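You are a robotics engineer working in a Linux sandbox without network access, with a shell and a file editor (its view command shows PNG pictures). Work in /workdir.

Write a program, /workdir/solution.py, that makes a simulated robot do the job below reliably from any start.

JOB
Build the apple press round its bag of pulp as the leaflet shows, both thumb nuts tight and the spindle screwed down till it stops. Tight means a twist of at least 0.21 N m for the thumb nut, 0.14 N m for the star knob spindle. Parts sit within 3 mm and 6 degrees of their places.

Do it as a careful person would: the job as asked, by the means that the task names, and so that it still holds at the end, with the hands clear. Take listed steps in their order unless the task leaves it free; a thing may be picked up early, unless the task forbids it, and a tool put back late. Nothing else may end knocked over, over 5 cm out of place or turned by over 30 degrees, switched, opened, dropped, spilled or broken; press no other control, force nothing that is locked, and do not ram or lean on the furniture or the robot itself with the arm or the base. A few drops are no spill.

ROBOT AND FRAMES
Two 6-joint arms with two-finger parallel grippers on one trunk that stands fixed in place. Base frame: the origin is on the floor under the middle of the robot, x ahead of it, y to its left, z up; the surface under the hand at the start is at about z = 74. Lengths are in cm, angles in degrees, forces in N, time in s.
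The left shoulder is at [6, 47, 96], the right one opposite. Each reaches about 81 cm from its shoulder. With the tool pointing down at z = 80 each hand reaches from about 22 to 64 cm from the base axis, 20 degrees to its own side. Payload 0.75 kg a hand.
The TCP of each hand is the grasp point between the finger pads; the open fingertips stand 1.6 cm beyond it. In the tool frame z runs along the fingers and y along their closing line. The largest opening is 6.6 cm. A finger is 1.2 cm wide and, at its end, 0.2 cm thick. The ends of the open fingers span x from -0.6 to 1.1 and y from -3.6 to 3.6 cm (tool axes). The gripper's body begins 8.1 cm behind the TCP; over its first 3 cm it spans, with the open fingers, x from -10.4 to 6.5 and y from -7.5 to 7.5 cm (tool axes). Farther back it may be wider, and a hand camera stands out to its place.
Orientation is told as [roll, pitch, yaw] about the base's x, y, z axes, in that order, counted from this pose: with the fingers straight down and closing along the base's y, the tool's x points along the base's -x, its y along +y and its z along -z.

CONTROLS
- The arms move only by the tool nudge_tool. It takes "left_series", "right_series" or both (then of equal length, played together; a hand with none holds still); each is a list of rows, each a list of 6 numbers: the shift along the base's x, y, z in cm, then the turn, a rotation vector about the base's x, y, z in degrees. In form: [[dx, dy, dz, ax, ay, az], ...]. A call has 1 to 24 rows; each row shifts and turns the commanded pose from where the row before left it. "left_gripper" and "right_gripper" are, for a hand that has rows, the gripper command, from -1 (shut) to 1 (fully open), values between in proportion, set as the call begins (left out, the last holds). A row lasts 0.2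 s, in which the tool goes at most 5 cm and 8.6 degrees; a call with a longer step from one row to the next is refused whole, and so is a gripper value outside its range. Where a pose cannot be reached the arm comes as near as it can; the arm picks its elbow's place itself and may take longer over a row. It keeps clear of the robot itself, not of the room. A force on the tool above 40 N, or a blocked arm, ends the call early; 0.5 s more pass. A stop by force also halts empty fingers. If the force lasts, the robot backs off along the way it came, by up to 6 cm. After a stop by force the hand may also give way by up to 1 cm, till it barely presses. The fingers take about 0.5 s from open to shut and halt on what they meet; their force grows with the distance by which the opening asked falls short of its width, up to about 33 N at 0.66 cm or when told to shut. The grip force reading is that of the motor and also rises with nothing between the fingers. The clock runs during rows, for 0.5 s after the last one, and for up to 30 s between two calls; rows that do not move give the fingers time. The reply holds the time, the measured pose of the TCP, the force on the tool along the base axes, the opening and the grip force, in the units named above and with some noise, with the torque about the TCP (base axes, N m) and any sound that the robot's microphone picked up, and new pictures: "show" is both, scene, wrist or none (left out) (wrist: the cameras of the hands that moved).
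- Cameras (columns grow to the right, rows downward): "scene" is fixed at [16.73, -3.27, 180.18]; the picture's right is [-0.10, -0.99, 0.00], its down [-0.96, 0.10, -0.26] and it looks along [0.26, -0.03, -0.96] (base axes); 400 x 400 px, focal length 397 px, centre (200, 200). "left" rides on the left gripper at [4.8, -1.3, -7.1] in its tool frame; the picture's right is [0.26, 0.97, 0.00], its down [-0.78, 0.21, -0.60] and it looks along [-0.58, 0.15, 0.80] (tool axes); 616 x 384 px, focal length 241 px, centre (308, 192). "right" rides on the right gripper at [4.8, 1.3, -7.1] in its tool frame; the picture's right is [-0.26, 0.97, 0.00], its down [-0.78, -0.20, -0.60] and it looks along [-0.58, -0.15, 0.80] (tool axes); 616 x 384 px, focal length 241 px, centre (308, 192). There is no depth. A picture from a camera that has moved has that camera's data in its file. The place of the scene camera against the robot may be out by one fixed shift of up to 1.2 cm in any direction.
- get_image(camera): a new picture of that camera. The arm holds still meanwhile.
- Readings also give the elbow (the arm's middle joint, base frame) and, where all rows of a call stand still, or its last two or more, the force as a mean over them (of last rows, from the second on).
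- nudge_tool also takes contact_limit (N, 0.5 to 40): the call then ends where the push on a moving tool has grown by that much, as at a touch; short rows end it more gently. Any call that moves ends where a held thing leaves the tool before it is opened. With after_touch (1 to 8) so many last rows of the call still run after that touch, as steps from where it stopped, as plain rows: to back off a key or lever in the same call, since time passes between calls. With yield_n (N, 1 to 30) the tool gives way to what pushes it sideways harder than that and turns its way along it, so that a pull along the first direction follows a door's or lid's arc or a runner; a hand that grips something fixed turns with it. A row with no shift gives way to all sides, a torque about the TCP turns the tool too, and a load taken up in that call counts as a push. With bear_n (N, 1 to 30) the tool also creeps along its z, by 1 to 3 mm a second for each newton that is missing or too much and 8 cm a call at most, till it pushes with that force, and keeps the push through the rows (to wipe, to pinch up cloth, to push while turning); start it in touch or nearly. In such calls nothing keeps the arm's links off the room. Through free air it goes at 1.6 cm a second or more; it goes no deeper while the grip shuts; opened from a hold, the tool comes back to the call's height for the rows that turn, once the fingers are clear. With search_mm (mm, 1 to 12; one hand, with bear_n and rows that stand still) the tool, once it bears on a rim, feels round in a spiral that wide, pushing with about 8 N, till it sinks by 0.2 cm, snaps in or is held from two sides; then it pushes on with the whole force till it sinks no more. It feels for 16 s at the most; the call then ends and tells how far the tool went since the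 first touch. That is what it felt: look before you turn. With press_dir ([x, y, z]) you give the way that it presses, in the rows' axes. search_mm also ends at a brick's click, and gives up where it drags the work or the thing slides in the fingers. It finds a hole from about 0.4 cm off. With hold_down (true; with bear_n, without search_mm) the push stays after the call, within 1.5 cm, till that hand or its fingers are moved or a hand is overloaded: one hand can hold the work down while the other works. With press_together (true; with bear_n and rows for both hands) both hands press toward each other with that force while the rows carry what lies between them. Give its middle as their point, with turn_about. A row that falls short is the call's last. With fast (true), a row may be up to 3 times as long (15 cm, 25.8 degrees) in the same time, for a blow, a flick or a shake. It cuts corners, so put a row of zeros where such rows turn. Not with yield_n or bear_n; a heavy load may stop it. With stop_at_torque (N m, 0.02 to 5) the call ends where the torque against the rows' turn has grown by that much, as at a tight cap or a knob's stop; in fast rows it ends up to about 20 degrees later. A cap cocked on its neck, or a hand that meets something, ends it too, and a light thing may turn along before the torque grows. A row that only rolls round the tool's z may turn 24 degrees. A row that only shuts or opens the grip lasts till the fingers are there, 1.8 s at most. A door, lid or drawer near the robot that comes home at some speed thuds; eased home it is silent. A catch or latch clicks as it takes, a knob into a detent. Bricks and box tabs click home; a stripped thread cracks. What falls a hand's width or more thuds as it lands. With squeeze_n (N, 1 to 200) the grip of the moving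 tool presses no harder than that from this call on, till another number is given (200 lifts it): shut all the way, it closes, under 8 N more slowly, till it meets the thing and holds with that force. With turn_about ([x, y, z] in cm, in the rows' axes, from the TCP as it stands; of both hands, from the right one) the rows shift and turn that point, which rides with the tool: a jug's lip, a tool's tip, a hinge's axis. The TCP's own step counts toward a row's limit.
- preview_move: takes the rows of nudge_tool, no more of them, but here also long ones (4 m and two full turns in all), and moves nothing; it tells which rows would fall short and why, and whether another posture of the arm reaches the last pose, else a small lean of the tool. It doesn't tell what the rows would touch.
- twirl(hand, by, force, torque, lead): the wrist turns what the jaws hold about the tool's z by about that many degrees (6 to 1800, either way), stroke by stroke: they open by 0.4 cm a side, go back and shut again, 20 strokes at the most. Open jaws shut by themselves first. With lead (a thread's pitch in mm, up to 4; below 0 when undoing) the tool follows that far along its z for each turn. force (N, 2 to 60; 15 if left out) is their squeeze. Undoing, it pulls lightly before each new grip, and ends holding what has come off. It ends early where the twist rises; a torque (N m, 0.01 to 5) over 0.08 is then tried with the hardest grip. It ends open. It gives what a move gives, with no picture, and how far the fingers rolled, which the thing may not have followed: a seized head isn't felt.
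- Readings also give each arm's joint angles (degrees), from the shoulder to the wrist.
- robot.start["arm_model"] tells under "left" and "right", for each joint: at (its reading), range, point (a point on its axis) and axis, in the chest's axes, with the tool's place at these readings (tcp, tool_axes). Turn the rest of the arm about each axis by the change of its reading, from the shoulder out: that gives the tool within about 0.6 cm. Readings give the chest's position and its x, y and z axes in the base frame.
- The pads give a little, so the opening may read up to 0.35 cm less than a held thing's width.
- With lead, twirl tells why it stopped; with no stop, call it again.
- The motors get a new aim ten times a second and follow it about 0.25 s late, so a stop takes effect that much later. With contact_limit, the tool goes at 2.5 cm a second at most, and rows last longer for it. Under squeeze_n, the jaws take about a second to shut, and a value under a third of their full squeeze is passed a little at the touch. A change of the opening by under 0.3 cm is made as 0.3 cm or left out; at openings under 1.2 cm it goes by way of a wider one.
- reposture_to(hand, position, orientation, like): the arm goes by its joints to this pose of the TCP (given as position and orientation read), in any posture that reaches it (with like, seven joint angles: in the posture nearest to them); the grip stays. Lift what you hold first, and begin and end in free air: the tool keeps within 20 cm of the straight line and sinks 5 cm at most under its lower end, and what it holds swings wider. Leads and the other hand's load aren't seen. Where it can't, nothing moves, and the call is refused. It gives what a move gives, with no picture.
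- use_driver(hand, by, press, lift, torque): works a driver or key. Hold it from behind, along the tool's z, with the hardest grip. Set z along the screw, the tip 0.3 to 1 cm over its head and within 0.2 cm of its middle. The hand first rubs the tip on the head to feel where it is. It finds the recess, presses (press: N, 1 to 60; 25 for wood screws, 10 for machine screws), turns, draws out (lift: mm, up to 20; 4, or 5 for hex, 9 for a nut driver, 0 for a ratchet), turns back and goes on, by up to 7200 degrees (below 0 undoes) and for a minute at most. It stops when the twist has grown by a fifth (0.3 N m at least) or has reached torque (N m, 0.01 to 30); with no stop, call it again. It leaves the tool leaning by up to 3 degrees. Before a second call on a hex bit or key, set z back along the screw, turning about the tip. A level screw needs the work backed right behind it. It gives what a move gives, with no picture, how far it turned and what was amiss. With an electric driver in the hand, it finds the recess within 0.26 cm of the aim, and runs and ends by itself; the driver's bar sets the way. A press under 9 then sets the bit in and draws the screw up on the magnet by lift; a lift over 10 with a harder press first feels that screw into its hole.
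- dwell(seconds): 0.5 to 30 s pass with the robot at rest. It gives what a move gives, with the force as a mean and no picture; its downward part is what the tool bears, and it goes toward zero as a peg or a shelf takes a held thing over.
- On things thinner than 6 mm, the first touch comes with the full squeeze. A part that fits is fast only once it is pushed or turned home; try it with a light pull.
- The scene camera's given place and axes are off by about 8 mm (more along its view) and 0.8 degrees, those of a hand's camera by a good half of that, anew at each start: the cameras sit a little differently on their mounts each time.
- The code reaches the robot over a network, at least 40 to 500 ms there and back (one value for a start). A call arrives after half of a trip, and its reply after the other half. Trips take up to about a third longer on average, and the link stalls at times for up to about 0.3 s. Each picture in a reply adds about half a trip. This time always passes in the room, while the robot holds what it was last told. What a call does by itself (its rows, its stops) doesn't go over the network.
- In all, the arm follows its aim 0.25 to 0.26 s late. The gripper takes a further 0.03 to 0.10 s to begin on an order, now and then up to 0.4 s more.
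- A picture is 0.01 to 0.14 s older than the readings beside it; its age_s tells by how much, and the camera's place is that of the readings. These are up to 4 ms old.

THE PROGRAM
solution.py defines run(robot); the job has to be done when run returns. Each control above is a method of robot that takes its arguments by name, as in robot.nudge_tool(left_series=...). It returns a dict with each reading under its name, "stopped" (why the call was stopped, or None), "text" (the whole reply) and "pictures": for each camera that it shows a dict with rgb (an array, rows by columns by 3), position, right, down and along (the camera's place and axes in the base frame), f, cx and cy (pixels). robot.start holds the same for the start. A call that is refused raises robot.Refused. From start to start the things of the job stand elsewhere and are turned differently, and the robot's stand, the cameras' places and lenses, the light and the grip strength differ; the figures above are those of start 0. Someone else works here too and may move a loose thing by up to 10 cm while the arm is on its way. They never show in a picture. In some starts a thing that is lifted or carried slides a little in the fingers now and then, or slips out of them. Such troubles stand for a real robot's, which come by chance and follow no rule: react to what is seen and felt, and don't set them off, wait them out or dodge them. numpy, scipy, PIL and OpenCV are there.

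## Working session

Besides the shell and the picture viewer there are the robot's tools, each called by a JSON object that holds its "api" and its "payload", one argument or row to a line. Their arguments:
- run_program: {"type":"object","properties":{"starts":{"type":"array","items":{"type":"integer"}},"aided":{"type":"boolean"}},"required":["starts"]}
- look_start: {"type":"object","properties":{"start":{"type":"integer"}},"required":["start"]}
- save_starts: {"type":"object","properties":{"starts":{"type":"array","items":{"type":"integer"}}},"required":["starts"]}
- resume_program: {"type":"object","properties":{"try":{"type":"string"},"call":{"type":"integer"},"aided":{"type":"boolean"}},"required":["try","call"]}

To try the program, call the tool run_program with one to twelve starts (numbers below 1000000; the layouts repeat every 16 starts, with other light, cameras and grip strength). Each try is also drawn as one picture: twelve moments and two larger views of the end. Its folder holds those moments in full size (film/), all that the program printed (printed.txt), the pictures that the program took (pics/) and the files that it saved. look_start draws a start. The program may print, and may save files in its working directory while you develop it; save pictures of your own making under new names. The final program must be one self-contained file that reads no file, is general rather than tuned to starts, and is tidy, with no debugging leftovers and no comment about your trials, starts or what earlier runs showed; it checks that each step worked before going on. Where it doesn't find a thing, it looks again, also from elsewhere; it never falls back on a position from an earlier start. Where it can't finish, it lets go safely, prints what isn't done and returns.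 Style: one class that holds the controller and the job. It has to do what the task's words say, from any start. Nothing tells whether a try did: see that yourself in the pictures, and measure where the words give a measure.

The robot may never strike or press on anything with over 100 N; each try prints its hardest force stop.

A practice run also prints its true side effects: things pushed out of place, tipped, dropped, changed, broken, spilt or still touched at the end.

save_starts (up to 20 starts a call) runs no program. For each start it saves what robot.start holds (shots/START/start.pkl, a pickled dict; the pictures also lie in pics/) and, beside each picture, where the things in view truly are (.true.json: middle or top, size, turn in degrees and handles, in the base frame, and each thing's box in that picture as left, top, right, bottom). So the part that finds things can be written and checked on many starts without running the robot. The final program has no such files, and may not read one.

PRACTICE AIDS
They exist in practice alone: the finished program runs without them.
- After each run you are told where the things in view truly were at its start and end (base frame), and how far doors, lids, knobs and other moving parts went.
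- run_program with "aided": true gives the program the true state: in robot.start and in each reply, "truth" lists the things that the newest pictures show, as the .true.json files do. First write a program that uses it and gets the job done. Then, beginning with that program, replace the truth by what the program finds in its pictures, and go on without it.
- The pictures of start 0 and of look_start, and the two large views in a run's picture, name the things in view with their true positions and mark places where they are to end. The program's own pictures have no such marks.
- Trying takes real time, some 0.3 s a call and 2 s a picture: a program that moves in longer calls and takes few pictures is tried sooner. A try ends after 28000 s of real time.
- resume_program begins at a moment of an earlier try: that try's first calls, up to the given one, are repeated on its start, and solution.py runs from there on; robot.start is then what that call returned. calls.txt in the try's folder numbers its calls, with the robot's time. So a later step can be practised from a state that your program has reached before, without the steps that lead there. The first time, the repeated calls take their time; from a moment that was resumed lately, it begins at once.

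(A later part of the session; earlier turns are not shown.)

{"api": "run_program", "payload": {
  "starts": [0],
  "aided": true
}}

```text
start 0: the program ran to its end; ended at 33 s after 26 calls; force stops 0; side effects: none; picture: runs/003_start0/film.png
truly, at the start (base frame, cm): stave middle [56.5, 26.0, 79.1], turned -90.0 degrees; stave middle [56.5, 20.2, 79.1], turned -90.0 degrees; stave middle [56.5, 14.4, 79.1], turned -90.0 degrees; stave middle [56.5, 8.6, 79.1], turned -90.0 degrees; stave middle [48.0, 26.0, 79.1], turned -90.0 degrees; stave middle [48.0, 20.2, 79.1], turned -90.0 degrees; stave middle [48.0, 14.4, 79.1], turned -90.0 degrees; stave middle [48.0, 8.6, 79.1], turned -90.0 degrees; stave middle [39.5, 26.0, 79.1], turned -90.0 degrees; stave middle [39.5, 20.2, 79.1], turned -90.0 degrees; steel hoop middle [32.5, -29.8, 75.8], turned 12.0 degrees; apple pulp bag middle [41.0, -44.1, 78.9], turned -95.0 degrees; pressing plate middle [50.5, -27.0, 76.8], turned -90.0 degrees; cross beam middle [58.5, -34.0, 76.9], turned -90.0 degrees; black sleeve middle [31.5, 12.4, 76.7], turned 36.0 degrees; black sleeve middle [27.7, -2.3, 74.8], turned -91.0 degrees
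truly, at the end (base frame, cm): stave middle [56.5, 26.0, 79.1], turned -90.0 degrees; stave middle [56.5, 20.2, 79.1], turned -90.0 degrees; stave middle [56.5, 14.4, 79.1], turned -90.0 degrees; stave middle [56.5, 8.6, 79.1], turned -90.0 degrees; stave middle [48.0, 26.0, 79.1], turned -90.0 degrees; stave middle [48.0, 20.2, 79.1], turned -90.0 degrees; stave middle [48.0, 14.4, 79.1], turned -90.0 degrees; stave middle [48.0, 8.6, 79.1], turned -90.0 degrees; stave middle [39.5, 26.0, 79.1], turned -90.0 degrees; stave middle [39.5, 20.2, 79.1], turned -90.0 degrees; steel hoop middle [32.5, -29.8, 75.8], turned 12.0 degrees; apple pulp bag middle [41.0, -44.1, 78.9], turned -95.0 degrees; pressing plate middle [50.5, -27.0, 76.8], turned -90.0 degrees; cross beam middle [58.5, -34.0, 76.9], turned -90.0 degrees; black sleeve middle [31.5, 12.4, 76.7], turned 36.0 degrees; black sleeve middle [27.7, -2.3, 74.8], turned -91.0 degrees
ve', [31.5, 12.4, 76.7], [1.7, 1.7, 3.6], 36.0, 0), ('black sleeve', [27.7, -2.3, 74.8], [1.7, 1.7, 3.6], -91.0, 90)]
[('steel hoop', [32.5, -29.8, 75.8], [12.8, 12.8, 1.8], 12.0, 0), ('apple pulp bag', [41.0, -44.1, 78.9], [8.4, 8.4, 8.0], -95.0, 0), ('pressing plate', [50.5, -27.0, 76.8], [8.3, 8.3, 3.8], -90.0, 0), ('cross beam', [58.5, -34.0, 76.9], [22.6, 3.2, 1.6], -90.0, 0), ('black sleeve', [31.5, 12.4, 76.7], [1.7, 1.7, 3.6], 36.0, 0), ('black sleeve', [27.7, -2.3, 74.8], [1.7, 1.7, 3.6], -91.0, 90)]
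[('steel hoop', [32.5, -29.8, 75.8], [12.8, 12.8, 1.8], 12.0, 0), ('apple pulp bag', [41.0, -44.1, 78.9], [8.4, 8.4, 8.0], -95.0, 0), ('pressing plate', [50.5, -27.0, 76.8], [8.3, 8.3, 3.8], -90.0, 0), ('cross beam', [58.5, -34.0, 76.9], [22.6, 3.2, 1.6], -90.0, 0), ('black sleeve', [31.5, 12.4, 76.7], [1.7, 1.7, 3.6], 36.0, 0), ('black sleeve', [27.7, -2.3, 74.8], [1.7, 1.7, 3.6], -91.0, 90)]
[('steel hoop', [32.5, -29.8, 75.8], [12.8, 12.8, 1.8], 12.0, 0), ('apple pulp bag', [41.0, -44.1, 78.9], [8.4, 8.4, 8.0], -95.0, 0), ('pressing plate', [50.5, -27.0, 76.8], [8.3, 8.3, 3.8], -90.0, 0), ('cross beam', [58.5, -34.0, 76.9], [22.6, 3.2, 1.6], -90.0, 0), ('black sleeve', [31.5, 12.4, 76.7], [1.7, 1.7, 3.6], 36.0, 0), ('black sleeve', [27.7, -2.3, 74.8], [1.7, 1.7, 3.6], -91.0, 90)]
[('steel hoop', [32.5, -29.8, 75.8], [12.8, 12.8, 1.8], 12.0, 0), ('apple pulp bag', [41.0, -44.1, 78.9], [8.4, 8.4, 8.0], -95.0, 0), ('pressing plate', [50.5, -27.0, 76.8], [8.3, 8.3, 3.8], -90.0, 0), ('cross beam', [58.5, -34.0, 76.9], [22.6, 3.2, 1.6], -90.0, 0), ('black sleeve', [31.5, 12.4, 76.7], [1.7, 1.7, 3.6], 36.0, 0), ('black sleeve', [27.7, -2.3, 74.8], [1.7, 1.7, 3.6], -91.0, 90)]
[('steel hoop', [32.5, -29.8, 75.8], [12.8, 12.8, 1.8], 12.0, 0), ('apple pulp bag', [41.0, -44.1, 78.9], [8.4, 8.4, 8.0], -95.0, 0), ('pressing plate', [50.5, -27.0, 76.8], [8.3, 8.3, 3.8], -90.0, 0), ('cross beam', [58.5, -34.0, 76.9], [22.6, 3.2, 1.6], -90.0, 0), ('black sleeve', [31.5, 12.4, 76.7], [1.7, 1.7, 3.6], 36.0, 0), ('black sleeve', [27.7, -2.3, 74.8], [1.7, 1.7, 3.6], -91.0, 90)]
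[('steel hoop', [32.5, -29.8, 75.8], [12.8, 12.8, 1.8], 12.0, 0), ('apple pulp bag', [41.0, -44.1, 78.9], [8.4, 8.4, 8.0], -95.0, 0), ('pressing plate', [50.5, -27.0, 76.8], [8.3, 8.3, 3.8], -90.0, 0), ('cross beam', [58.5, -34.0, 76.9], [22.6, 3.2, 1.6], -90.0, 0), ('black sleeve', [31.5, 12.4, 76.7], [1.7, 1.7, 3.6], 36.0, 0), ('black sleeve', [27.7, -2.3, 74.8], [1.7, 1.7, 3.6], -91.0, 90)]
```

```bash
cd /workdir; ls -R runs/003_start0; grep -v "^\[('steel" runs/003_start0/printed.txt | cut -c1-900; cat runs/003_start0/calls.txt | head
```

```text
runs/003_start0:
calls.txt
film
film.png
log.pkl
pics
printed.txt
solution.py

runs/003_start0/film:
00_0s.png
01_6s.png
02_6s.png
03_14s.png
04_14s.png
05_21s.png
06_21s.png
07_27s.png
08_27s.png
09_33s.png
10_33s.png
11_33s.png

runs/003_start0/pics:
000_left.json
000_left.png
000_right.json
000_right.png
000_scene.json
000_scene.png
002_right.json
002_right.png
004_right.json
004_right.png
007_right.json
007_right.png
009_right.json
009_right.png
011_right.json
011_right.png
014_right.json
014_right.png
016_right.json
016_right.png
018_right.json
018_right.png
021_left.json
021_left.png
023_left.json
023_left.png
026_left.json
026_left.png
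028_left.json
028_left.png
031_left.json
031_left.png
/workdir/runs/003_start0 ['.link', 'solution.py', 'printed.txt', 'pics'] 3.13.15 (main, Aug  5 2026, 12:25:43) [GCC 15.3.0] 2
['Refused', 'start']
[{"name": "stave", "centre": [56.5, 26.0, 79.1], "size": [2.4, 1.0, 8.5], "yaw": -90.0, "tilt": 0, "foot_top_z": [74.9, 83.4]}, {"name": "stave", "centre": [56.5, 20.2, 79.1], "size": [2.4, 1.0, 8.5], "yaw": -90.0, "tilt": 0, "foot_top_z": [74.9, 83.4]}, {"name": "stave", "centre": [56.5, 14.4, 79.1], "size": [2.4, 1.0, 8.5], "yaw": -90.0, "tilt": 0, "foot_top_z": [74.9, 83.4]}, {"name": "stave", "centre": [56.5, 8.6, 79.1], "size": [2.4, 1.0, 8.5], "yaw": -90.0, "tilt": 0, "foot_top_z": [74.9, 83.4]}, {"name": "stave", "centre": [48.0, 26.0, 79.1], "size": [2.4, 1.0, 8.5], "yaw": -90.0, "tilt": 0, "foot_top_z": [74.9, 83.4]}, {"name": "stave", "centre": [48.0, 20.2, 79.1], "size": [2.4, 1.0, 8.5], "yaw": -90.0, "tilt": 0, "foot_top_z": [74.9, 83.4]}, {"name": "stave", "centre": [48.0, 14.4, 79.1], "size": [2.4, 1.0, 8.5], "yaw": -90.0, "tilt": 0, "foot_top_z": [74.9, 83.4]}, {"name": "s
GO right [45, -12, 105] [0, -30, 0] -> [44.83, -11.61, 104.49] [-0.2, -29.5, 1.0] None [50.6, 19.7, 0.0, 71.0, -23.4, 71.0, 53.7] [5.2, 7.5, 2.6]
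clock: 2.2
left_position: [34.24, 24.08, 109.22]
left_orientation: [0.8, 0.9, 0.0]
left_contact_force: [0.3, 0.2, 0.0]
left_mean force: [-0.09, 0.49, -0.61]
left_ft_torque: [-0.09, -0.01, -0.01]
left_grip_width: 6.59
left_gripper_force: 0.0
left_joint angles: [39.1, 2.0, 0.0, 81.5, 0.0, 97.8, 39.0]
left_elbow: [11.41, 42.6, 125.8]
right_position: [44.83, -11.61, 104.49]
right_orientation: [-0.2, -29.5, 1.0]
right_contact_force: [5.2, 7.5, 2.6]
right_mean force: [5.68, 7.43, 2.03]
right_ft_torque: [-0.03, 0.07, -0.05]
right_grip_width: 6.59
right_gripper_force: 0.0
right_joint angles: [50.6, 19.7, 0.0, 71.0, -23.4, 71.0, 53.7]
right_elbow: [16.02, -34.9, 122.19]
right joints allow a turn about the tool's z of: [120.0, -220.0]
chest position: [0.0, -0.01, 95.99]
chest axes: [[1.0, 0.0, 0.0], [0.0, 1.0, 0.0], [0.0, 0.0, 1.0]]
dict_keys(['stopped', 'text', 'taken', 'truth', 'pictures'])
taken
GO right [55, -12, 102] [0, -45, 0] -> [54.91, -12.37, 102.38] [0.1, -44.8, 0.1] None [44.8, 27.8, 0.0, 68.4, -37.2, 54.9, 58.5] [-7.6, -7.0, -1.8]
GO right [60, -8, 98] [0, -60, 0] -> [60.3, -8.18, 97.62] [0.0, -59.7, 0.0] None [46.3, 41.7, 0.0, 61.2, -60.1, 46.1, 78.2] [-6.9, -7.2, 0.9]
GO right [62, -16, 96] [0, -60, 0] -> [62.06, -15.56, 95.23] [-0.4, -60.0, 0.6] None [39.0, 35.5, 0.0, 77.5, -70.0, 35.4, 87.6] [8.0, 6.9, -1.7]
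GO right [50, -12, 105] [0, -30, 0] -> [50.0, -12.03, 105.65] [-0.4, -30.2, -0.7] None [46.0, 27.4, 0.0, 56.9, -22.5, 75.5, 48.6] [-3.0, -4.5, -4.6]
GO right [45, -40, 95] [0, 0, 0] -> [44.94, -40.09, 96.12] [1.2, -0.9, -0.5] None [9.6, 8.7, 0.0, 98.0, 1.0, 72.2, 9.7] [4.8, 1.7, 0.9]
GO right [50, -42, 88] [0, 0, 0] -> [49.33, -41.89, 87.93] [0.1, 0.7, -0.3] None [6.6, 22.7, 0.0, 93.9, 0.2, 64.1, 6.8] [-6.9, -1.3, 0.1]
GO right [35, -28, 90] [0, 0, 0] -> [35.79, -28.38, 89.94] [-0.5, 0.0, 0.2] None [32.2, 6.6, 0.0, 113.8, -0.5, 59.8, 32.2] [6.2, 3.2, -0.9]
GO left [45, 20, 98] [0, 0, 0] -> [44.7, 20.21, 97.81] [0.2, 0.4, 0.0] None [34.7, 23.5, 0.0, 72.9, 0.1, 84.1, 34.6] [-6.9, 4.0, -1.9]
GO left [50, 10, 100] [0, -40, -30] -> [50.36, 10.1, 98.99] [-0.7, -39.0, -29.7] None [42.2, 20.8, 0.0, 83.5, -11.7, 37.8, 19.0] [3.1, -2.2, 0.8]
GO left [60, 2, 98] [0, -60, -30] -> [59.8, 2.15, 98.16] [0.6, -60.1, -31.0] None [42.9, 40.1, 0.0, 63.5, -33.4, 20.1, 37.7] [-6.5, 7.4, 0.5]
GO left [40, 12, 100] [0, -30, -40] -> [40.45, 11.63, 100.35] [-0.1, -30.6, -39.3] None [47.3, 8.2, 0.0, 95.8, -5.5, 45.7, 10.7] [4.9, -5.0, 0.0]
GO left [30, 25, 90] [0, 0, 0] -> [29.71, 24.89, 90.58] [0.4, -0.8, -1.1] None [43.5, 1.1, 0.0, 119.7, -0.9, 58.9, 42.9] [3.0, -3.9, -0.3]
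1 2.2 s nudge_tool
2 2.4 s get_image
3 4.3 s nudge_tool
4 4.5 s get_image
5 6.2 s nudge_tool
6 6.3 s get_image
7 8.1 s nudge_tool
8 8.2 s get_image
9 10.6 s nudge_tool
10 10.7 s get_image
```

```bash
cd /workdir; cat > mont.py <<'E'
import sys,numpy as np
from PIL import Image, ImageDraw
# usage: mont.py out cols scale flip files...
out,cols,sc,flip=sys.argv[1],int(sys.argv[2]),float(sys.argv[3]),int(sys.argv[4])
ims=[]
for f in sys.argv[5:]:
    im=Image.open(f).convert('RGB')
    if flip and 'scene' not in f and 'film' not in f: im=im.rotate(180)
    im=im.resize((int(im.width*sc),int(im.height*sc)),Image.LANCZOS)
    ImageDraw.Draw(im).text((3,3),f.split('/')[-1],fill=(255,255,0))
    ims.append(im)
w=max(i.width for i in ims);h=max(i.height for i in ims)
M=Image.new('RGB',(w*cols,h*((len(ims)+cols-1)//cols)))
for k,i in enumerate(ims): M.paste(i,(k%cols*w,k//cols*h))
M.save(out)
E
P=runs/003_start0/pics; python3 mont.py v/m.png 3 1 1 $P/002_right.png $P/004_right.png $P/007_right.png $P/009_right.png $P/014_right.png $P/016_right.png $P/018_right.png $P/021_left.png $P/023_left.png $P/026_left.png $P/028_left.png $P/031_left.png
```

```text
(no output)
```

View /workdir/v/m.png

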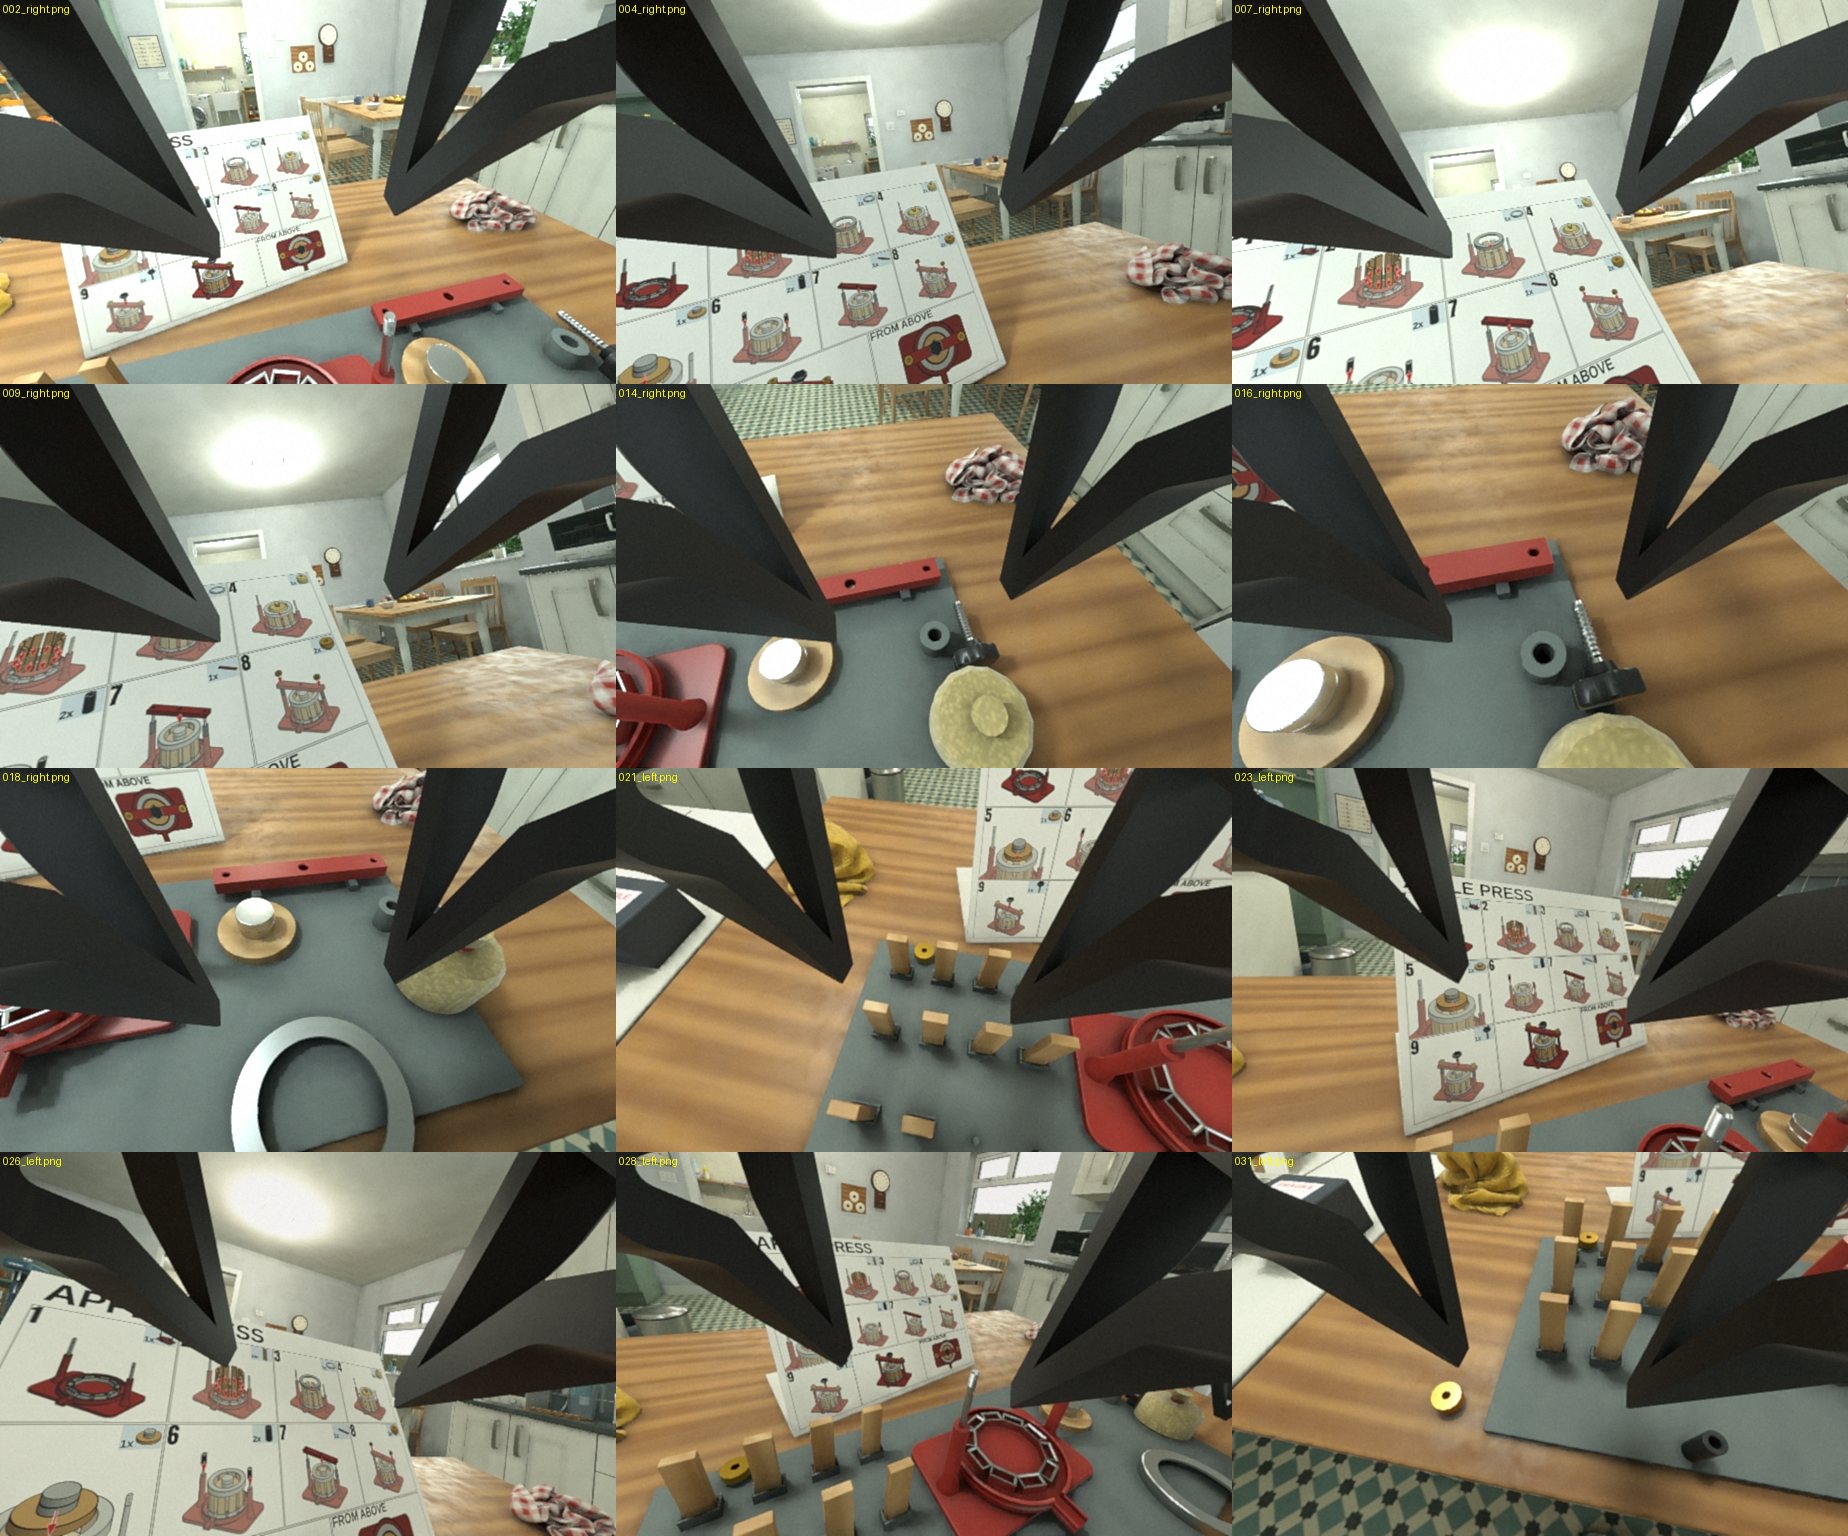

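```bash
cd /workdir; python3 -c "
from PIL import Image
P='runs/003_start0/pics/'
def c(f,b,s): 
    im=Image.open(P+f).rotate(180).crop(b); return im.resize((im.width*s,im.height*s),Image.LANCZOS)
a=c('009_right.png',(0,190,400,384),3); b=c('026_left.png',(0,150,400,384),3); d=c('004_right.png',(0,200,400,384),3)
M=Image.new('RGB',(1200,a.height+b.height+d.height)); M.paste(a,(0,0)); M.paste(b,(0,a.height)); M.paste(d,(0,a.height+b.height)); M.save('v/m.png')"
```

```text
(no output)
```

View /workdir/v/m.png

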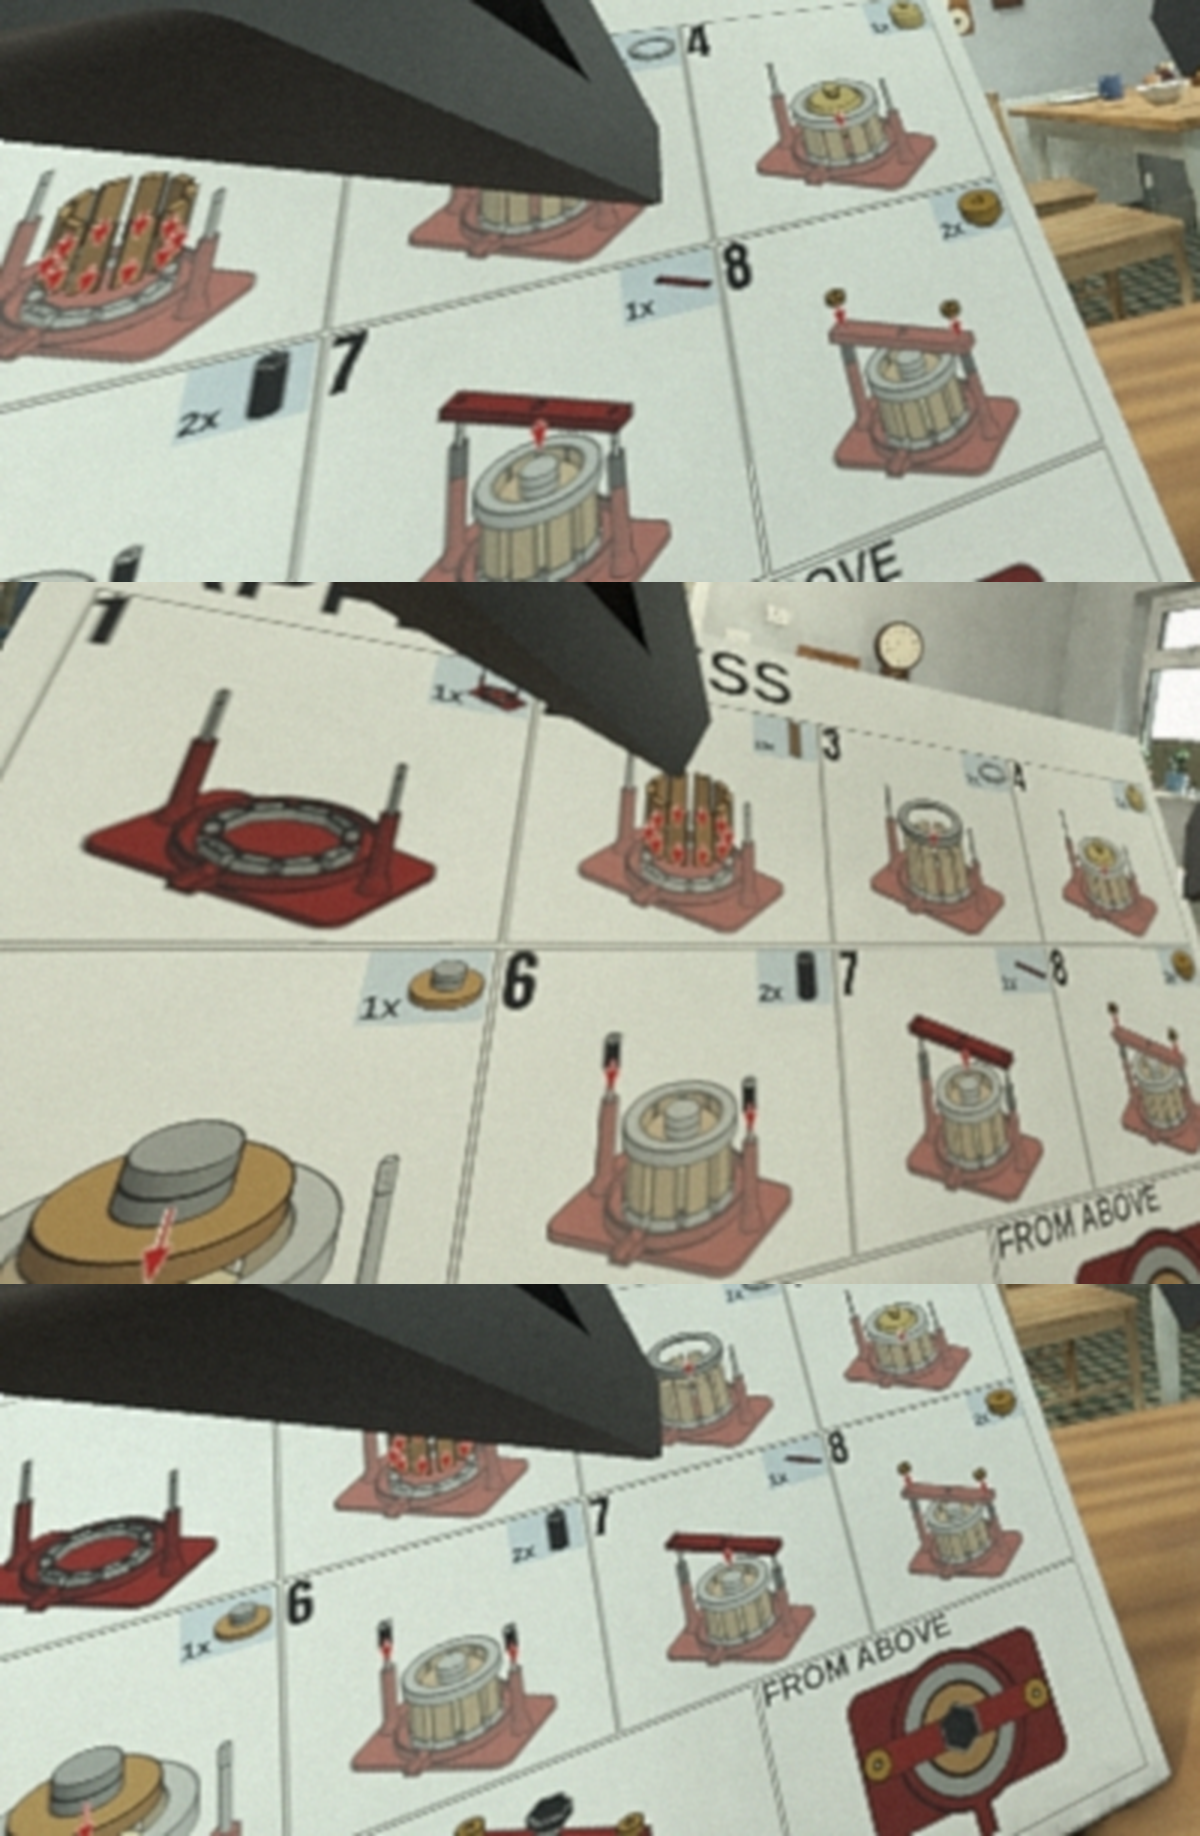

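```bash
cd /workdir; cat > t1.py <<'E'
import pickle,numpy as np
def ray(c,u,v): 
    d=c['along']+c['right']*(u-c['cx'])/c['f']+c['down']*(v-c['cy'])/c['f']; return d
def hit(c,u,v,z):
    d=ray(c,u,v); return c['position']+d*(z-c['position'][2])/d[2]
for s,u,v in [(4,206,187),(5,185,185),(3,200,173),(2,220,197),(6,221,224)]:
    c=pickle.load(open(f'shots/{s}/start.pkl','rb'))['pictures']['scene']
    print(s,hit(c,u,v,78))
E
python3 t1.py; python3 -c "
from PIL import Image
import pickle
ims=[Image.fromarray(pickle.load(open(f'shots/{s}/start.pkl','rb'))['pictures']['scene']['rgb']) for s in (4,6,2)]
M=Image.new('RGB',(1600,1300))
M.paste(ims[0].crop((0,100,400,300)).resize((1200,600),Image.LANCZOS),(0,0))
M.paste(ims[1].crop((100,130,400,400)).resize((780,700),Image.LANCZOS),(0,600))
M.paste(ims[2].crop((100,100,400,400)).resize((700,700),Image.LANCZOS),(800,600))
M.save('v/m.png')"
```

```text
4 [52.02227378 -4.26940592 78.        ]
5 [53.25387273 -5.31655978 78.        ]
3 [50.25545168 -6.45652502 78.        ]
2 [52.97621664 -7.85953988 78.        ]
6 [50.84819104  1.45436441 78.        ]
```

View /workdir/v/m.png

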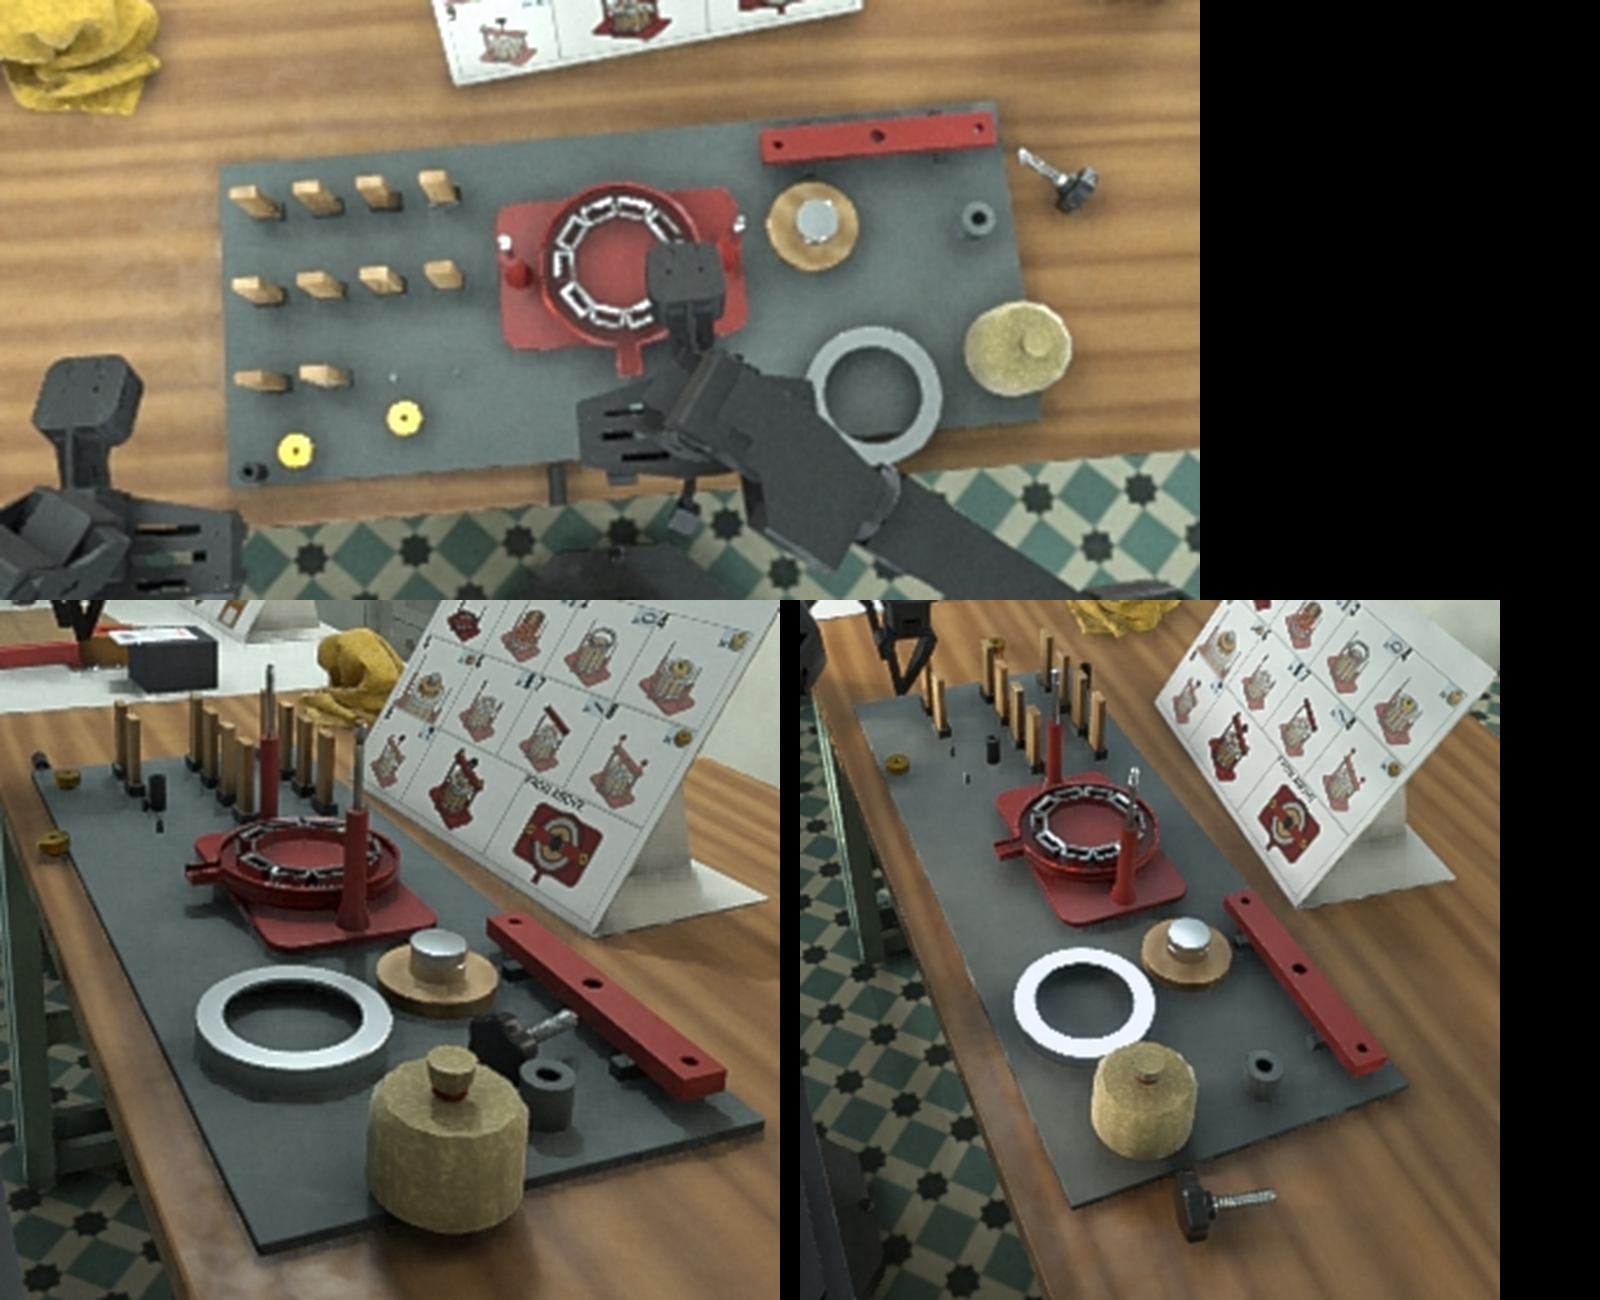

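```bash
cd /workdir; cat > kin.py <<'E'
import numpy as np
from scipy.spatial.transform import Rotation as Ro
DOWN=np.diag([-1.,1,-1])
def rv(v): return Ro.from_rotvec(np.asarray(v,float),degrees=True).as_matrix()
def lg(R): return Ro.from_matrix(R).as_rotvec(degrees=True)
def Rx(a): return rv([a,0,0])
def Ry(a): return rv([0,a,0])
def Rz(a): return rv([0,0,a])
def T(R=np.eye(3),p=(0,0,0)):
    M=np.eye(4); M[:3,:3]=R; M[:3,3]=p; return M
def inv(M): return T(M[:3,:3].T,-M[:3,:3].T@M[:3,3])
def rpy(a): return Ro.from_euler('xyz',a,degrees=True).as_matrix()@DOWN
def torpy(R): return Ro.from_matrix(R@DOWN).as_euler('xyz',degrees=True)
def hand(az,tilt,roll=0): return Rz(az)@Ry(-tilt)@DOWN@Rz(roll)
def pose(r,h): return T(rpy(r[h+'_orientation']),r[h+'_position'])
SG={'left':-1,'right':1}
L1=np.hypot(30,6);A1=np.degrees(np.arctan2(6,30));L2=30.;L3=20.
def shoulder(h): return np.array([6,-47.*SG[h],96])
def fk(h,q,frames=False):
    s=SG[h]
    M=T(Rz(s*q[0]),shoulder(h)); F=[M]
    M=M@T(Ry(q[1]));F.append(M)
    M=M@T(Ry(q[2]-90),[6,0,30]);F.append(M)
    M=M@T(Rx(s*q[3]),[20,0,0]);F.append(M)
    M=M@T(Ry(q[4]),[10,0,0]);F.append(M)
    M=M@T(Rx(s*q[5]),[7,0,0]);F.append(M)
    M=M@T(np.array([[0,0,1.],[0,1,0],[-1,0,0]]),[13,0,0])
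    return (M,F) if frames else M
def joints(r,h): return np.array(r[h+'_joint angles'])[[0,1,3,4,5,6]]
def ik(h,M,flip=False):
    s=SG[h]
    w=M[:3,3]-L3*M[:3,2]-shoulder(h)
    d=np.linalg.norm(w)
    c=(d*d-L1*L1-L2*L2)/(2*L1*L2)
    if abs(c)>1: return None
    b=np.arccos(c)
    a=np.arctan2(np.hypot(w[0],w[1]),w[2])-np.arctan2(L2*np.sin(b),L1+L2*np.cos(b))
    yaw=np.degrees(np.arctan2(w[1],w[0])); q2=np.degrees(a)-A1; q3=np.degrees(b)+A1
    W=(Rz(yaw)@Ry(q2+q3-90)).T@M[:3,:3]@np.array([[0,0,1.],[0,1,0],[-1,0,0]]).T
    e=Ro.from_matrix(W).as_euler('XYX',degrees=True)
    if flip: e=np.array([(e[0]+360)%360-180,-e[1],(e[2]+360)%360-180])
    return np.array([s*yaw,q2,q3,s*e[0],e[1],s*e[2]])
E
cat > t2.py <<'E'
from kin import *
import pickle
log=pickle.load(open('runs/003_start0/log.pkl','rb'))
np.set_printoptions(precision=2,suppress=True,linewidth=150)
for r,r2 in log:
    h=list(r2['pictures'])[0]
    M=pose(r,h);F=fk(h,joints(r,h))
    c=r2['pictures'][h]; C=T(np.c_[c['right'],c['down'],c['along']],c['position'])
    X=inv(M)@C
    print(h,F[:3,3]-M[:3,3],lg(F[:3,:3]@M[:3,:3].T),ik(h,M)-joints(r,h),X[:3,3],lg(X[:3,:3]))
E
python3 t2.py
```

```text
right [ 0.02  0.07 -0.07] [-0.04  0.15  0.05] [ 0.   -0.21  0.24 -0.13 -0.12  0.12] [ 4.75  1.24 -7.04] [-25.65 -33.28 100.74]
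right [ 0.03  0.03 -0.08] [-0.14  0.03  0.08] [-0.   -0.15  0.1   0.01 -0.02  0.12] [ 4.8   1.24 -7.03] [-25.73 -33.31 100.71]
right [ 0.05 -0.03 -0.01] [-0.03  0.03 -0.04] [ 0.05 -0.07  0.13 -0.08 -0.04  0.12] [ 4.78  1.23 -7.04] [-25.7  -33.33 100.74]
right [ 0.05 -0.01 -0.03] [-0.14  0.06 -0.03] [ 0.02 -0.11  0.18 -0.18 -0.1   0.31] [ 4.76  1.23 -7.04] [-25.65 -33.32 100.73]
right [ 0.05 -0.02 -0.1 ] [-0.06  0.11 -0.03] [ 0.07 -0.14  0.07 -0.05 -0.03  0.05] [ 4.76  1.21 -7.05] [-25.69 -33.32 100.65]
right [0.04 0.02 0.01] [-0.07 -0.02  0.09] [-0.06 -0.06  0.11  0.08 -0.04  0.01] [ 4.73  1.23 -7.09] [-25.66 -33.42 100.64]
right [ 0.07 -0.03 -0.  ] [-0.01  0.02  0.01] [ 0.04 -0.12  0.19  0.   -0.09  0.05] [ 4.72  1.24 -7.09] [-25.63 -33.38 100.73]
right [ 0.09  0.02 -0.01] [ 0.03 -0.06  0.05] [ 0.05 -0.11  0.13  0.01  0.05  0.1 ] [ 4.73  1.22 -7.06] [-25.64 -33.36 100.69]
left [ 0.01 -0.05 -0.03] [ 0.    0.07 -0.09] [-0.03 -0.13  0.13 -0.04 -0.06  0.06] [ 4.84 -1.24 -7.07] [-31.08 -23.97  72.36]
left [ 0.04 -0.   -0.02] [ 0.01 -0.04 -0.04] [ 0.03 -0.06  0.04 -0.01  0.06  0.08] [ 4.86 -1.28 -7.08] [-31.17 -24.    72.36]
left [ 0.04 -0.01 -0.12] [ 0.12  0.02 -0.03] [ 0.01 -0.18  0.12 -0.04 -0.02  0.13] [ 4.86 -1.25 -7.12] [-31.24 -23.98  72.33]
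left [ 0.08 -0.03  0.03] [-0.05 -0.04 -0.05] [ 0.07 -0.1   0.16 -0.09  0.01  0.17] [ 4.83 -1.27 -7.12] [-31.15 -24.02  72.34]
left [ 0.01 -0.03 -0.06] [-0.03  0.06  0.03] [ 0.02 -0.12  0.02 -0.07  0.08  0.02] [ 4.83 -1.28 -7.08] [-31.1  -24.01  72.29]
```

```bash
cd /workdir; cat > dev.py <<'E'
import pickle, numpy as np
from kin import *
np.set_printoptions(precision=2,suppress=True,linewidth=170)
def camT(c): return T(np.c_[c['right'],c['down'],c['along']],c['position'])
class Dev:
    def __init__(s,robot):
        s.r=robot; s.last=robot.start; s.log=[]; s.shots=[]
        s.cmd={h:pose(s.last,h) for h in SG}
        P=robot.start['pictures']
        s.mount={h:inv(pose(s.last,h))@camT(P[h]) for h in SG if h in P}
    def call(s,name,**kw):
        r=getattr(s.r,name)(**kw)
        if 'left_position' in r: s.last=r
        s.log.append((name,kw,{k:v for k,v in r.items() if k not in('pictures',)}))
        return r
    def rows(s,h,rows,g=None,**kw):
        kw[h+'_series']=[[float(x) for x in r] for r in rows]
        if g is not None: kw[h+'_gripper']=g
        return s.call('nudge_tool',**kw)
    def go(s,h,M,g=None,step=3,**kw):
        C=s.cmd[h]
        dp=M[:3,3]-C[:3,3]; w=lg(M[:3,:3]@C[:3,:3].T)
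        n=int(max(np.linalg.norm(dp)/step,np.linalg.norm(w)/7))+1
        rows=[np.r_[dp,w]/n]*n+[np.zeros(6)]*2
        while rows:
            r=s.rows(h,rows[:24],g,**kw); rows=rows[24:]
        s.cmd[h]=M.copy()
        P=pose(r,h)
        print('go',h,M[:3,3],'err',P[:3,3]-M[:3,3],lg(P[:3,:3]@M[:3,:3].T),'q',joints(r,h),'F',r[h+'_contact_force'],r['stopped'])
        return r
    def shot(s,cam,tag=''):
        r=s.call('get_image',camera=cam)
        c=dict(r['pictures'][cam]); c.update(cam=cam,tag=tag,state={k:v for k,v in s.last.items() if k not in('pictures','arm_model')},truth=r.get('truth'))
        s.shots.append(c); return c
    def view(s,h,target,az,tilt,dist,pix=(308,110),roll=0):
        R=hand(az,tilt,roll); X=s.mount[h]
        d=np.array([(pix[0]-308)/241,(pix[1]-192)/241,1]); d*=dist/np.linalg.norm(d)
        return T(R,np.array(target)-R@(X[:3,:3]@d+X[:3,3]))
    def save(s):
        pickle.dump(dict(log=s.log,shots=s.shots),open('log.pkl','wb'))
E
cat > exp2.py <<'E'
import sys; sys.path.insert(0,'/workdir')
from dev import *
def run(robot):
    d=Dev(robot)
    B=np.array([48.5,-7.5,78])
    h='right'
    d.go(h,T(hand(30,0),[40,-14,98]))
    for k in range(2):
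        r=d.rows(h,[np.zeros(6)]*2); print('zero',r[h+'_position'],r[h+'_orientation'],r[h+'_mean force'])
    for ax in range(3):
        for sg in (1,-1,-1,1):
            out=[]
            for k in range(6):
                v=np.zeros(6); v[ax]=sg*0.2
                r=d.rows(h,[v]); d.cmd[h][ax,3]+=sg*0.2
                out.append(r[h+'_position']-d.cmd[h][:3,3])
            print(ax,sg,' '.join(str(o) for o in out),r[h+'_contact_force'])
    def look(h,*a,**k):
        M=d.view(h,*a,**k)
        q=ik(h,M)
        if q is None: print('unreachable',a); return
        d.go(h,M); d.shot(h,str(a))
    look(h,B,40,0,24)
    look(h,B,0,0,22)
    look(h,B,40,-10,22)
    look(h,B,70,0,21)
    look(h,B,40,20,26,(308,60))
    look(h,B,-20,0,23)
    look(h,B+[0,0,5],90,20,30,(308,70))
    d.go(h,T(hand(30,10),[40,-25,100]))
    look(h,[32.5,-29.8,76],30,0,16)
    look(h,[41,-44,79],0,0,17)
    look(h,[50,-44,76],0,-10,14)
    look(h,[50.5,-27,77],20,0,15)
    look(h,[58.5,-34,77],10,10,20)
    d.go(h,T(hand(30,10),[35,-25,100]))
    h='left'
    look(h,[48,17,79],0,0,24)
    look(h,[48,17,79],-40,0,22)
    look(h,[48,17,79],-80,10,24)
    d.go(h,T(hand(-40,10),[40,15,100]))
    look(h,B+[0,6,0],-50,10,30)
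    look(h,B+[0,6,0],-20,20,30,(308,60))
    look(h,B+[0,6,0],-80,20,30,(308,60))
    look(h,[33,12,76],-40,0,13)
    d.go(h,T(hand(-40,10),[30,25,95]))
    look(h,[29,30,75],-30,0,11)
    d.save()
E
cp exp2.py solution.py
```

```text
(no output)
```

{"api": "run_program", "payload": {
  "starts": [0]
}}

```text
start 0: the program ran to its end; ended at 128 s after 117 calls; force stops 0; side effects: none; picture: runs/004_start0/film.png
truly, at the start (base frame, cm): stave middle [56.5, 26.0, 79.1], turned -90.0 degrees; stave middle [56.5, 20.2, 79.1], turned -90.0 degrees; stave middle [56.5, 14.4, 79.1], turned -90.0 degrees; stave middle [56.5, 8.6, 79.1], turned -90.0 degrees; stave middle [48.0, 26.0, 79.1], turned -90.0 degrees; stave middle [48.0, 20.2, 79.1], turned -90.0 degrees; stave middle [48.0, 14.4, 79.1], turned -90.0 degrees; stave middle [48.0, 8.6, 79.1], turned -90.0 degrees; stave middle [39.5, 26.0, 79.1], turned -90.0 degrees; stave middle [39.5, 20.2, 79.1], turned -90.0 degrees; steel hoop middle [32.5, -29.8, 75.8], turned 12.0 degrees; apple pulp bag middle [41.0, -44.1, 78.9], turned -95.0 degrees; pressing plate middle [50.5, -27.0, 76.8], turned -90.0 degrees; cross beam middle [58.5, -34.0, 76.9], turned -90.0 degrees; black sleeve middle [31.5, 12.4, 76.7], turned 36.0 degrees; black sleeve middle [27.7, -2.3, 74.8], turned -91.0 degrees
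truly, at the end (base frame, cm): stave middle [56.5, 26.0, 79.1], turned -90.0 degrees; stave middle [56.5, 20.2, 79.1], turned -90.0 degrees; stave middle [56.5, 14.4, 79.1], turned -90.0 degrees; stave middle [56.5, 8.6, 79.1], turned -90.0 degrees; stave middle [48.0, 26.0, 79.1], turned -90.0 degrees; stave middle [48.0, 20.2, 79.1], turned -90.0 degrees; stave middle [48.0, 14.4, 79.1], turned -90.0 degrees; stave middle [48.0, 8.6, 79.1], turned -90.0 degrees; stave middle [39.5, 26.0, 79.1], turned -90.0 degrees; stave middle [39.5, 20.2, 79.1], turned -90.0 degrees; steel hoop middle [32.5, -29.8, 75.8], turned 12.0 degrees; apple pulp bag middle [41.0, -44.1, 78.9], turned -95.0 degrees; pressing plate middle [50.5, -27.0, 76.8], turned -90.0 degrees; cross beam middle [58.5, -34.0, 76.9], turned -90.0 degrees; black sleeve middle [31.5, 12.4, 76.7], turned 36.0 degrees; black sleeve middle [27.7, -2.3, 74.8], turned -91.0 degrees
92.83] err [-0.06 -0.17 -0.14] [-0.33 -0.31 -0.1 ] q [45.1 53.6 29.4 -0.5 97.  65.1] F [-10.1, -10.8, -2.0] None
go right [ 48.42 -15.39 104.07] err [-0.    0.24 -1.08] [-0.57  3.3   0.18] q [ 30.1  30.7  53.5  18.4  88.7 -58.8] F [1.3, 0.6, -1.7] None
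go right [ 40. -25. 100.] err [ 0.18 -0.05  0.07] [0.69 0.98 0.19] q [32.3  3.7 97.4  0.7 69.3  2. ] F [6.1, 3.8, 0.9] None
go right [ 32.48 -29.8   84.16] err [-0.1   0.12  1.  ] [ 1.39 -0.    0.21] q [ 32.5   5.9 126.1   1.6  47.3   1.2] F [0.9, 0.8, 2.6] None
go right [ 40.69 -43.91  88.12] err [-0.49  0.22  0.46] [1.2  0.21 0.5 ] q [  4.8   6.6 116.9   1.5  56.6   3.5] F [-5.6, -0.3, -0.5] None
go right [ 51.66 -44.14  82.07] err [-0.74  0.38  0.34] [1.18 0.3  0.09] q [ 3.3 36.  83.4  1.8 70.9  2.4] F [-7.5, 0.3, 0.8] None
go right [ 50.79 -26.96  84.21] err [-0.89 -0.46 -0.63] [ 0.71  1.85 -0.02] q [23.5 34.6 82.8  1.6 64.1  2.8] F [-1.5, -1.2, -2.0] None
go right [ 55.23 -34.24  88.58] err [-0.43  0.05 -0.59] [1.05 1.41 0.31] q [14.5 28.9 84.   0.7 58.2  4. ] F [8.7, 1.5, -0.9] None
go right [ 35. -25. 100.] err [0.03 0.04 0.45] [0.91 0.99 0.12] q [ 37.2  -4.2 106.2   0.   68.4   7.1] F [6.4, 3.0, 1.2] None
go left [45.76 16.36 94.75] err [-0.24  0.1  -0.31] [ 0.2  0.1 -0.1] q [37.7 30.5 68.  -0.1 81.7 37.6] F [-3.8, 2.3, 0.0] None
go left [46.42 17.69 92.85] err [-0.23 -0.07  0.14] [-0.54  0.45 -0.  ] q [35.9 30.6 70.6  0.7 78.9 -4.3] F [1.2, -1.6, 2.5] None
go left [46.51 21.76 94.13] err [-0.23  0.1  -0.95] [-0.01  2.3   0.01] q [ 28.3  22.9  83.5   9.4  69.7 -54.6] F [6.2, -4.6, -0.6] None
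go left [ 40.  15. 100.] err [-0.23  0.34 -1.34] [ 0.62  1.96 -0.33] q [43.  15.7 83.5  0.4 72.6  2.6] F [0.9, 0.8, -3.4] None
go left [42.71  3.67 98.44] err [-0.2   0.43 -0.6 ] [0.03 1.05 0.27] q [49.3 38.  49.   0.8 83.8 -0.4] F [-8.0, 9.3, -2.9] None
go left [42.07  1.05 99.55] err [-0.03  0.07 -1.69] [ 1.    0.8  -0.27] q [ 55.7  37.7  51.  -11.7  76.4  36.5] F [7.8, -10.8, 2.5] None
go left [47.49  5.35 99.55] err [-0.33  0.16 -0.51] [ 0.32  1.59 -0.14] q [ 40.7  39.1  46.4  13.4  80.4 -39.7] F [-9.5, 8.7, -3.5] None
go left [33.91 11.53 81.28] err [-0.1   0.27  0.19] [-0.6   0.37 -0.1 ] q [51.4 30.5 94.9  0.9 54.4 10.7] F [1.3, -0.4, 2.4] None
go left [30. 25. 95.] err [-0.19  0.03  0.  ] [-0.2   0.69 -0.1 ] q [ 42.6  -8.4 121.6   0.3  57.2   2.3] F [3.5, -3.7, 0.3] None
go left [30.57 29.53 78.37] err [-0.39  0.04  0.51] [-0.62  0.13 -0.4 ] q [ 35.4  13.8 132.2   1.1  33.8   4.1] F [-0.1, -0.4, 1.4] None
```

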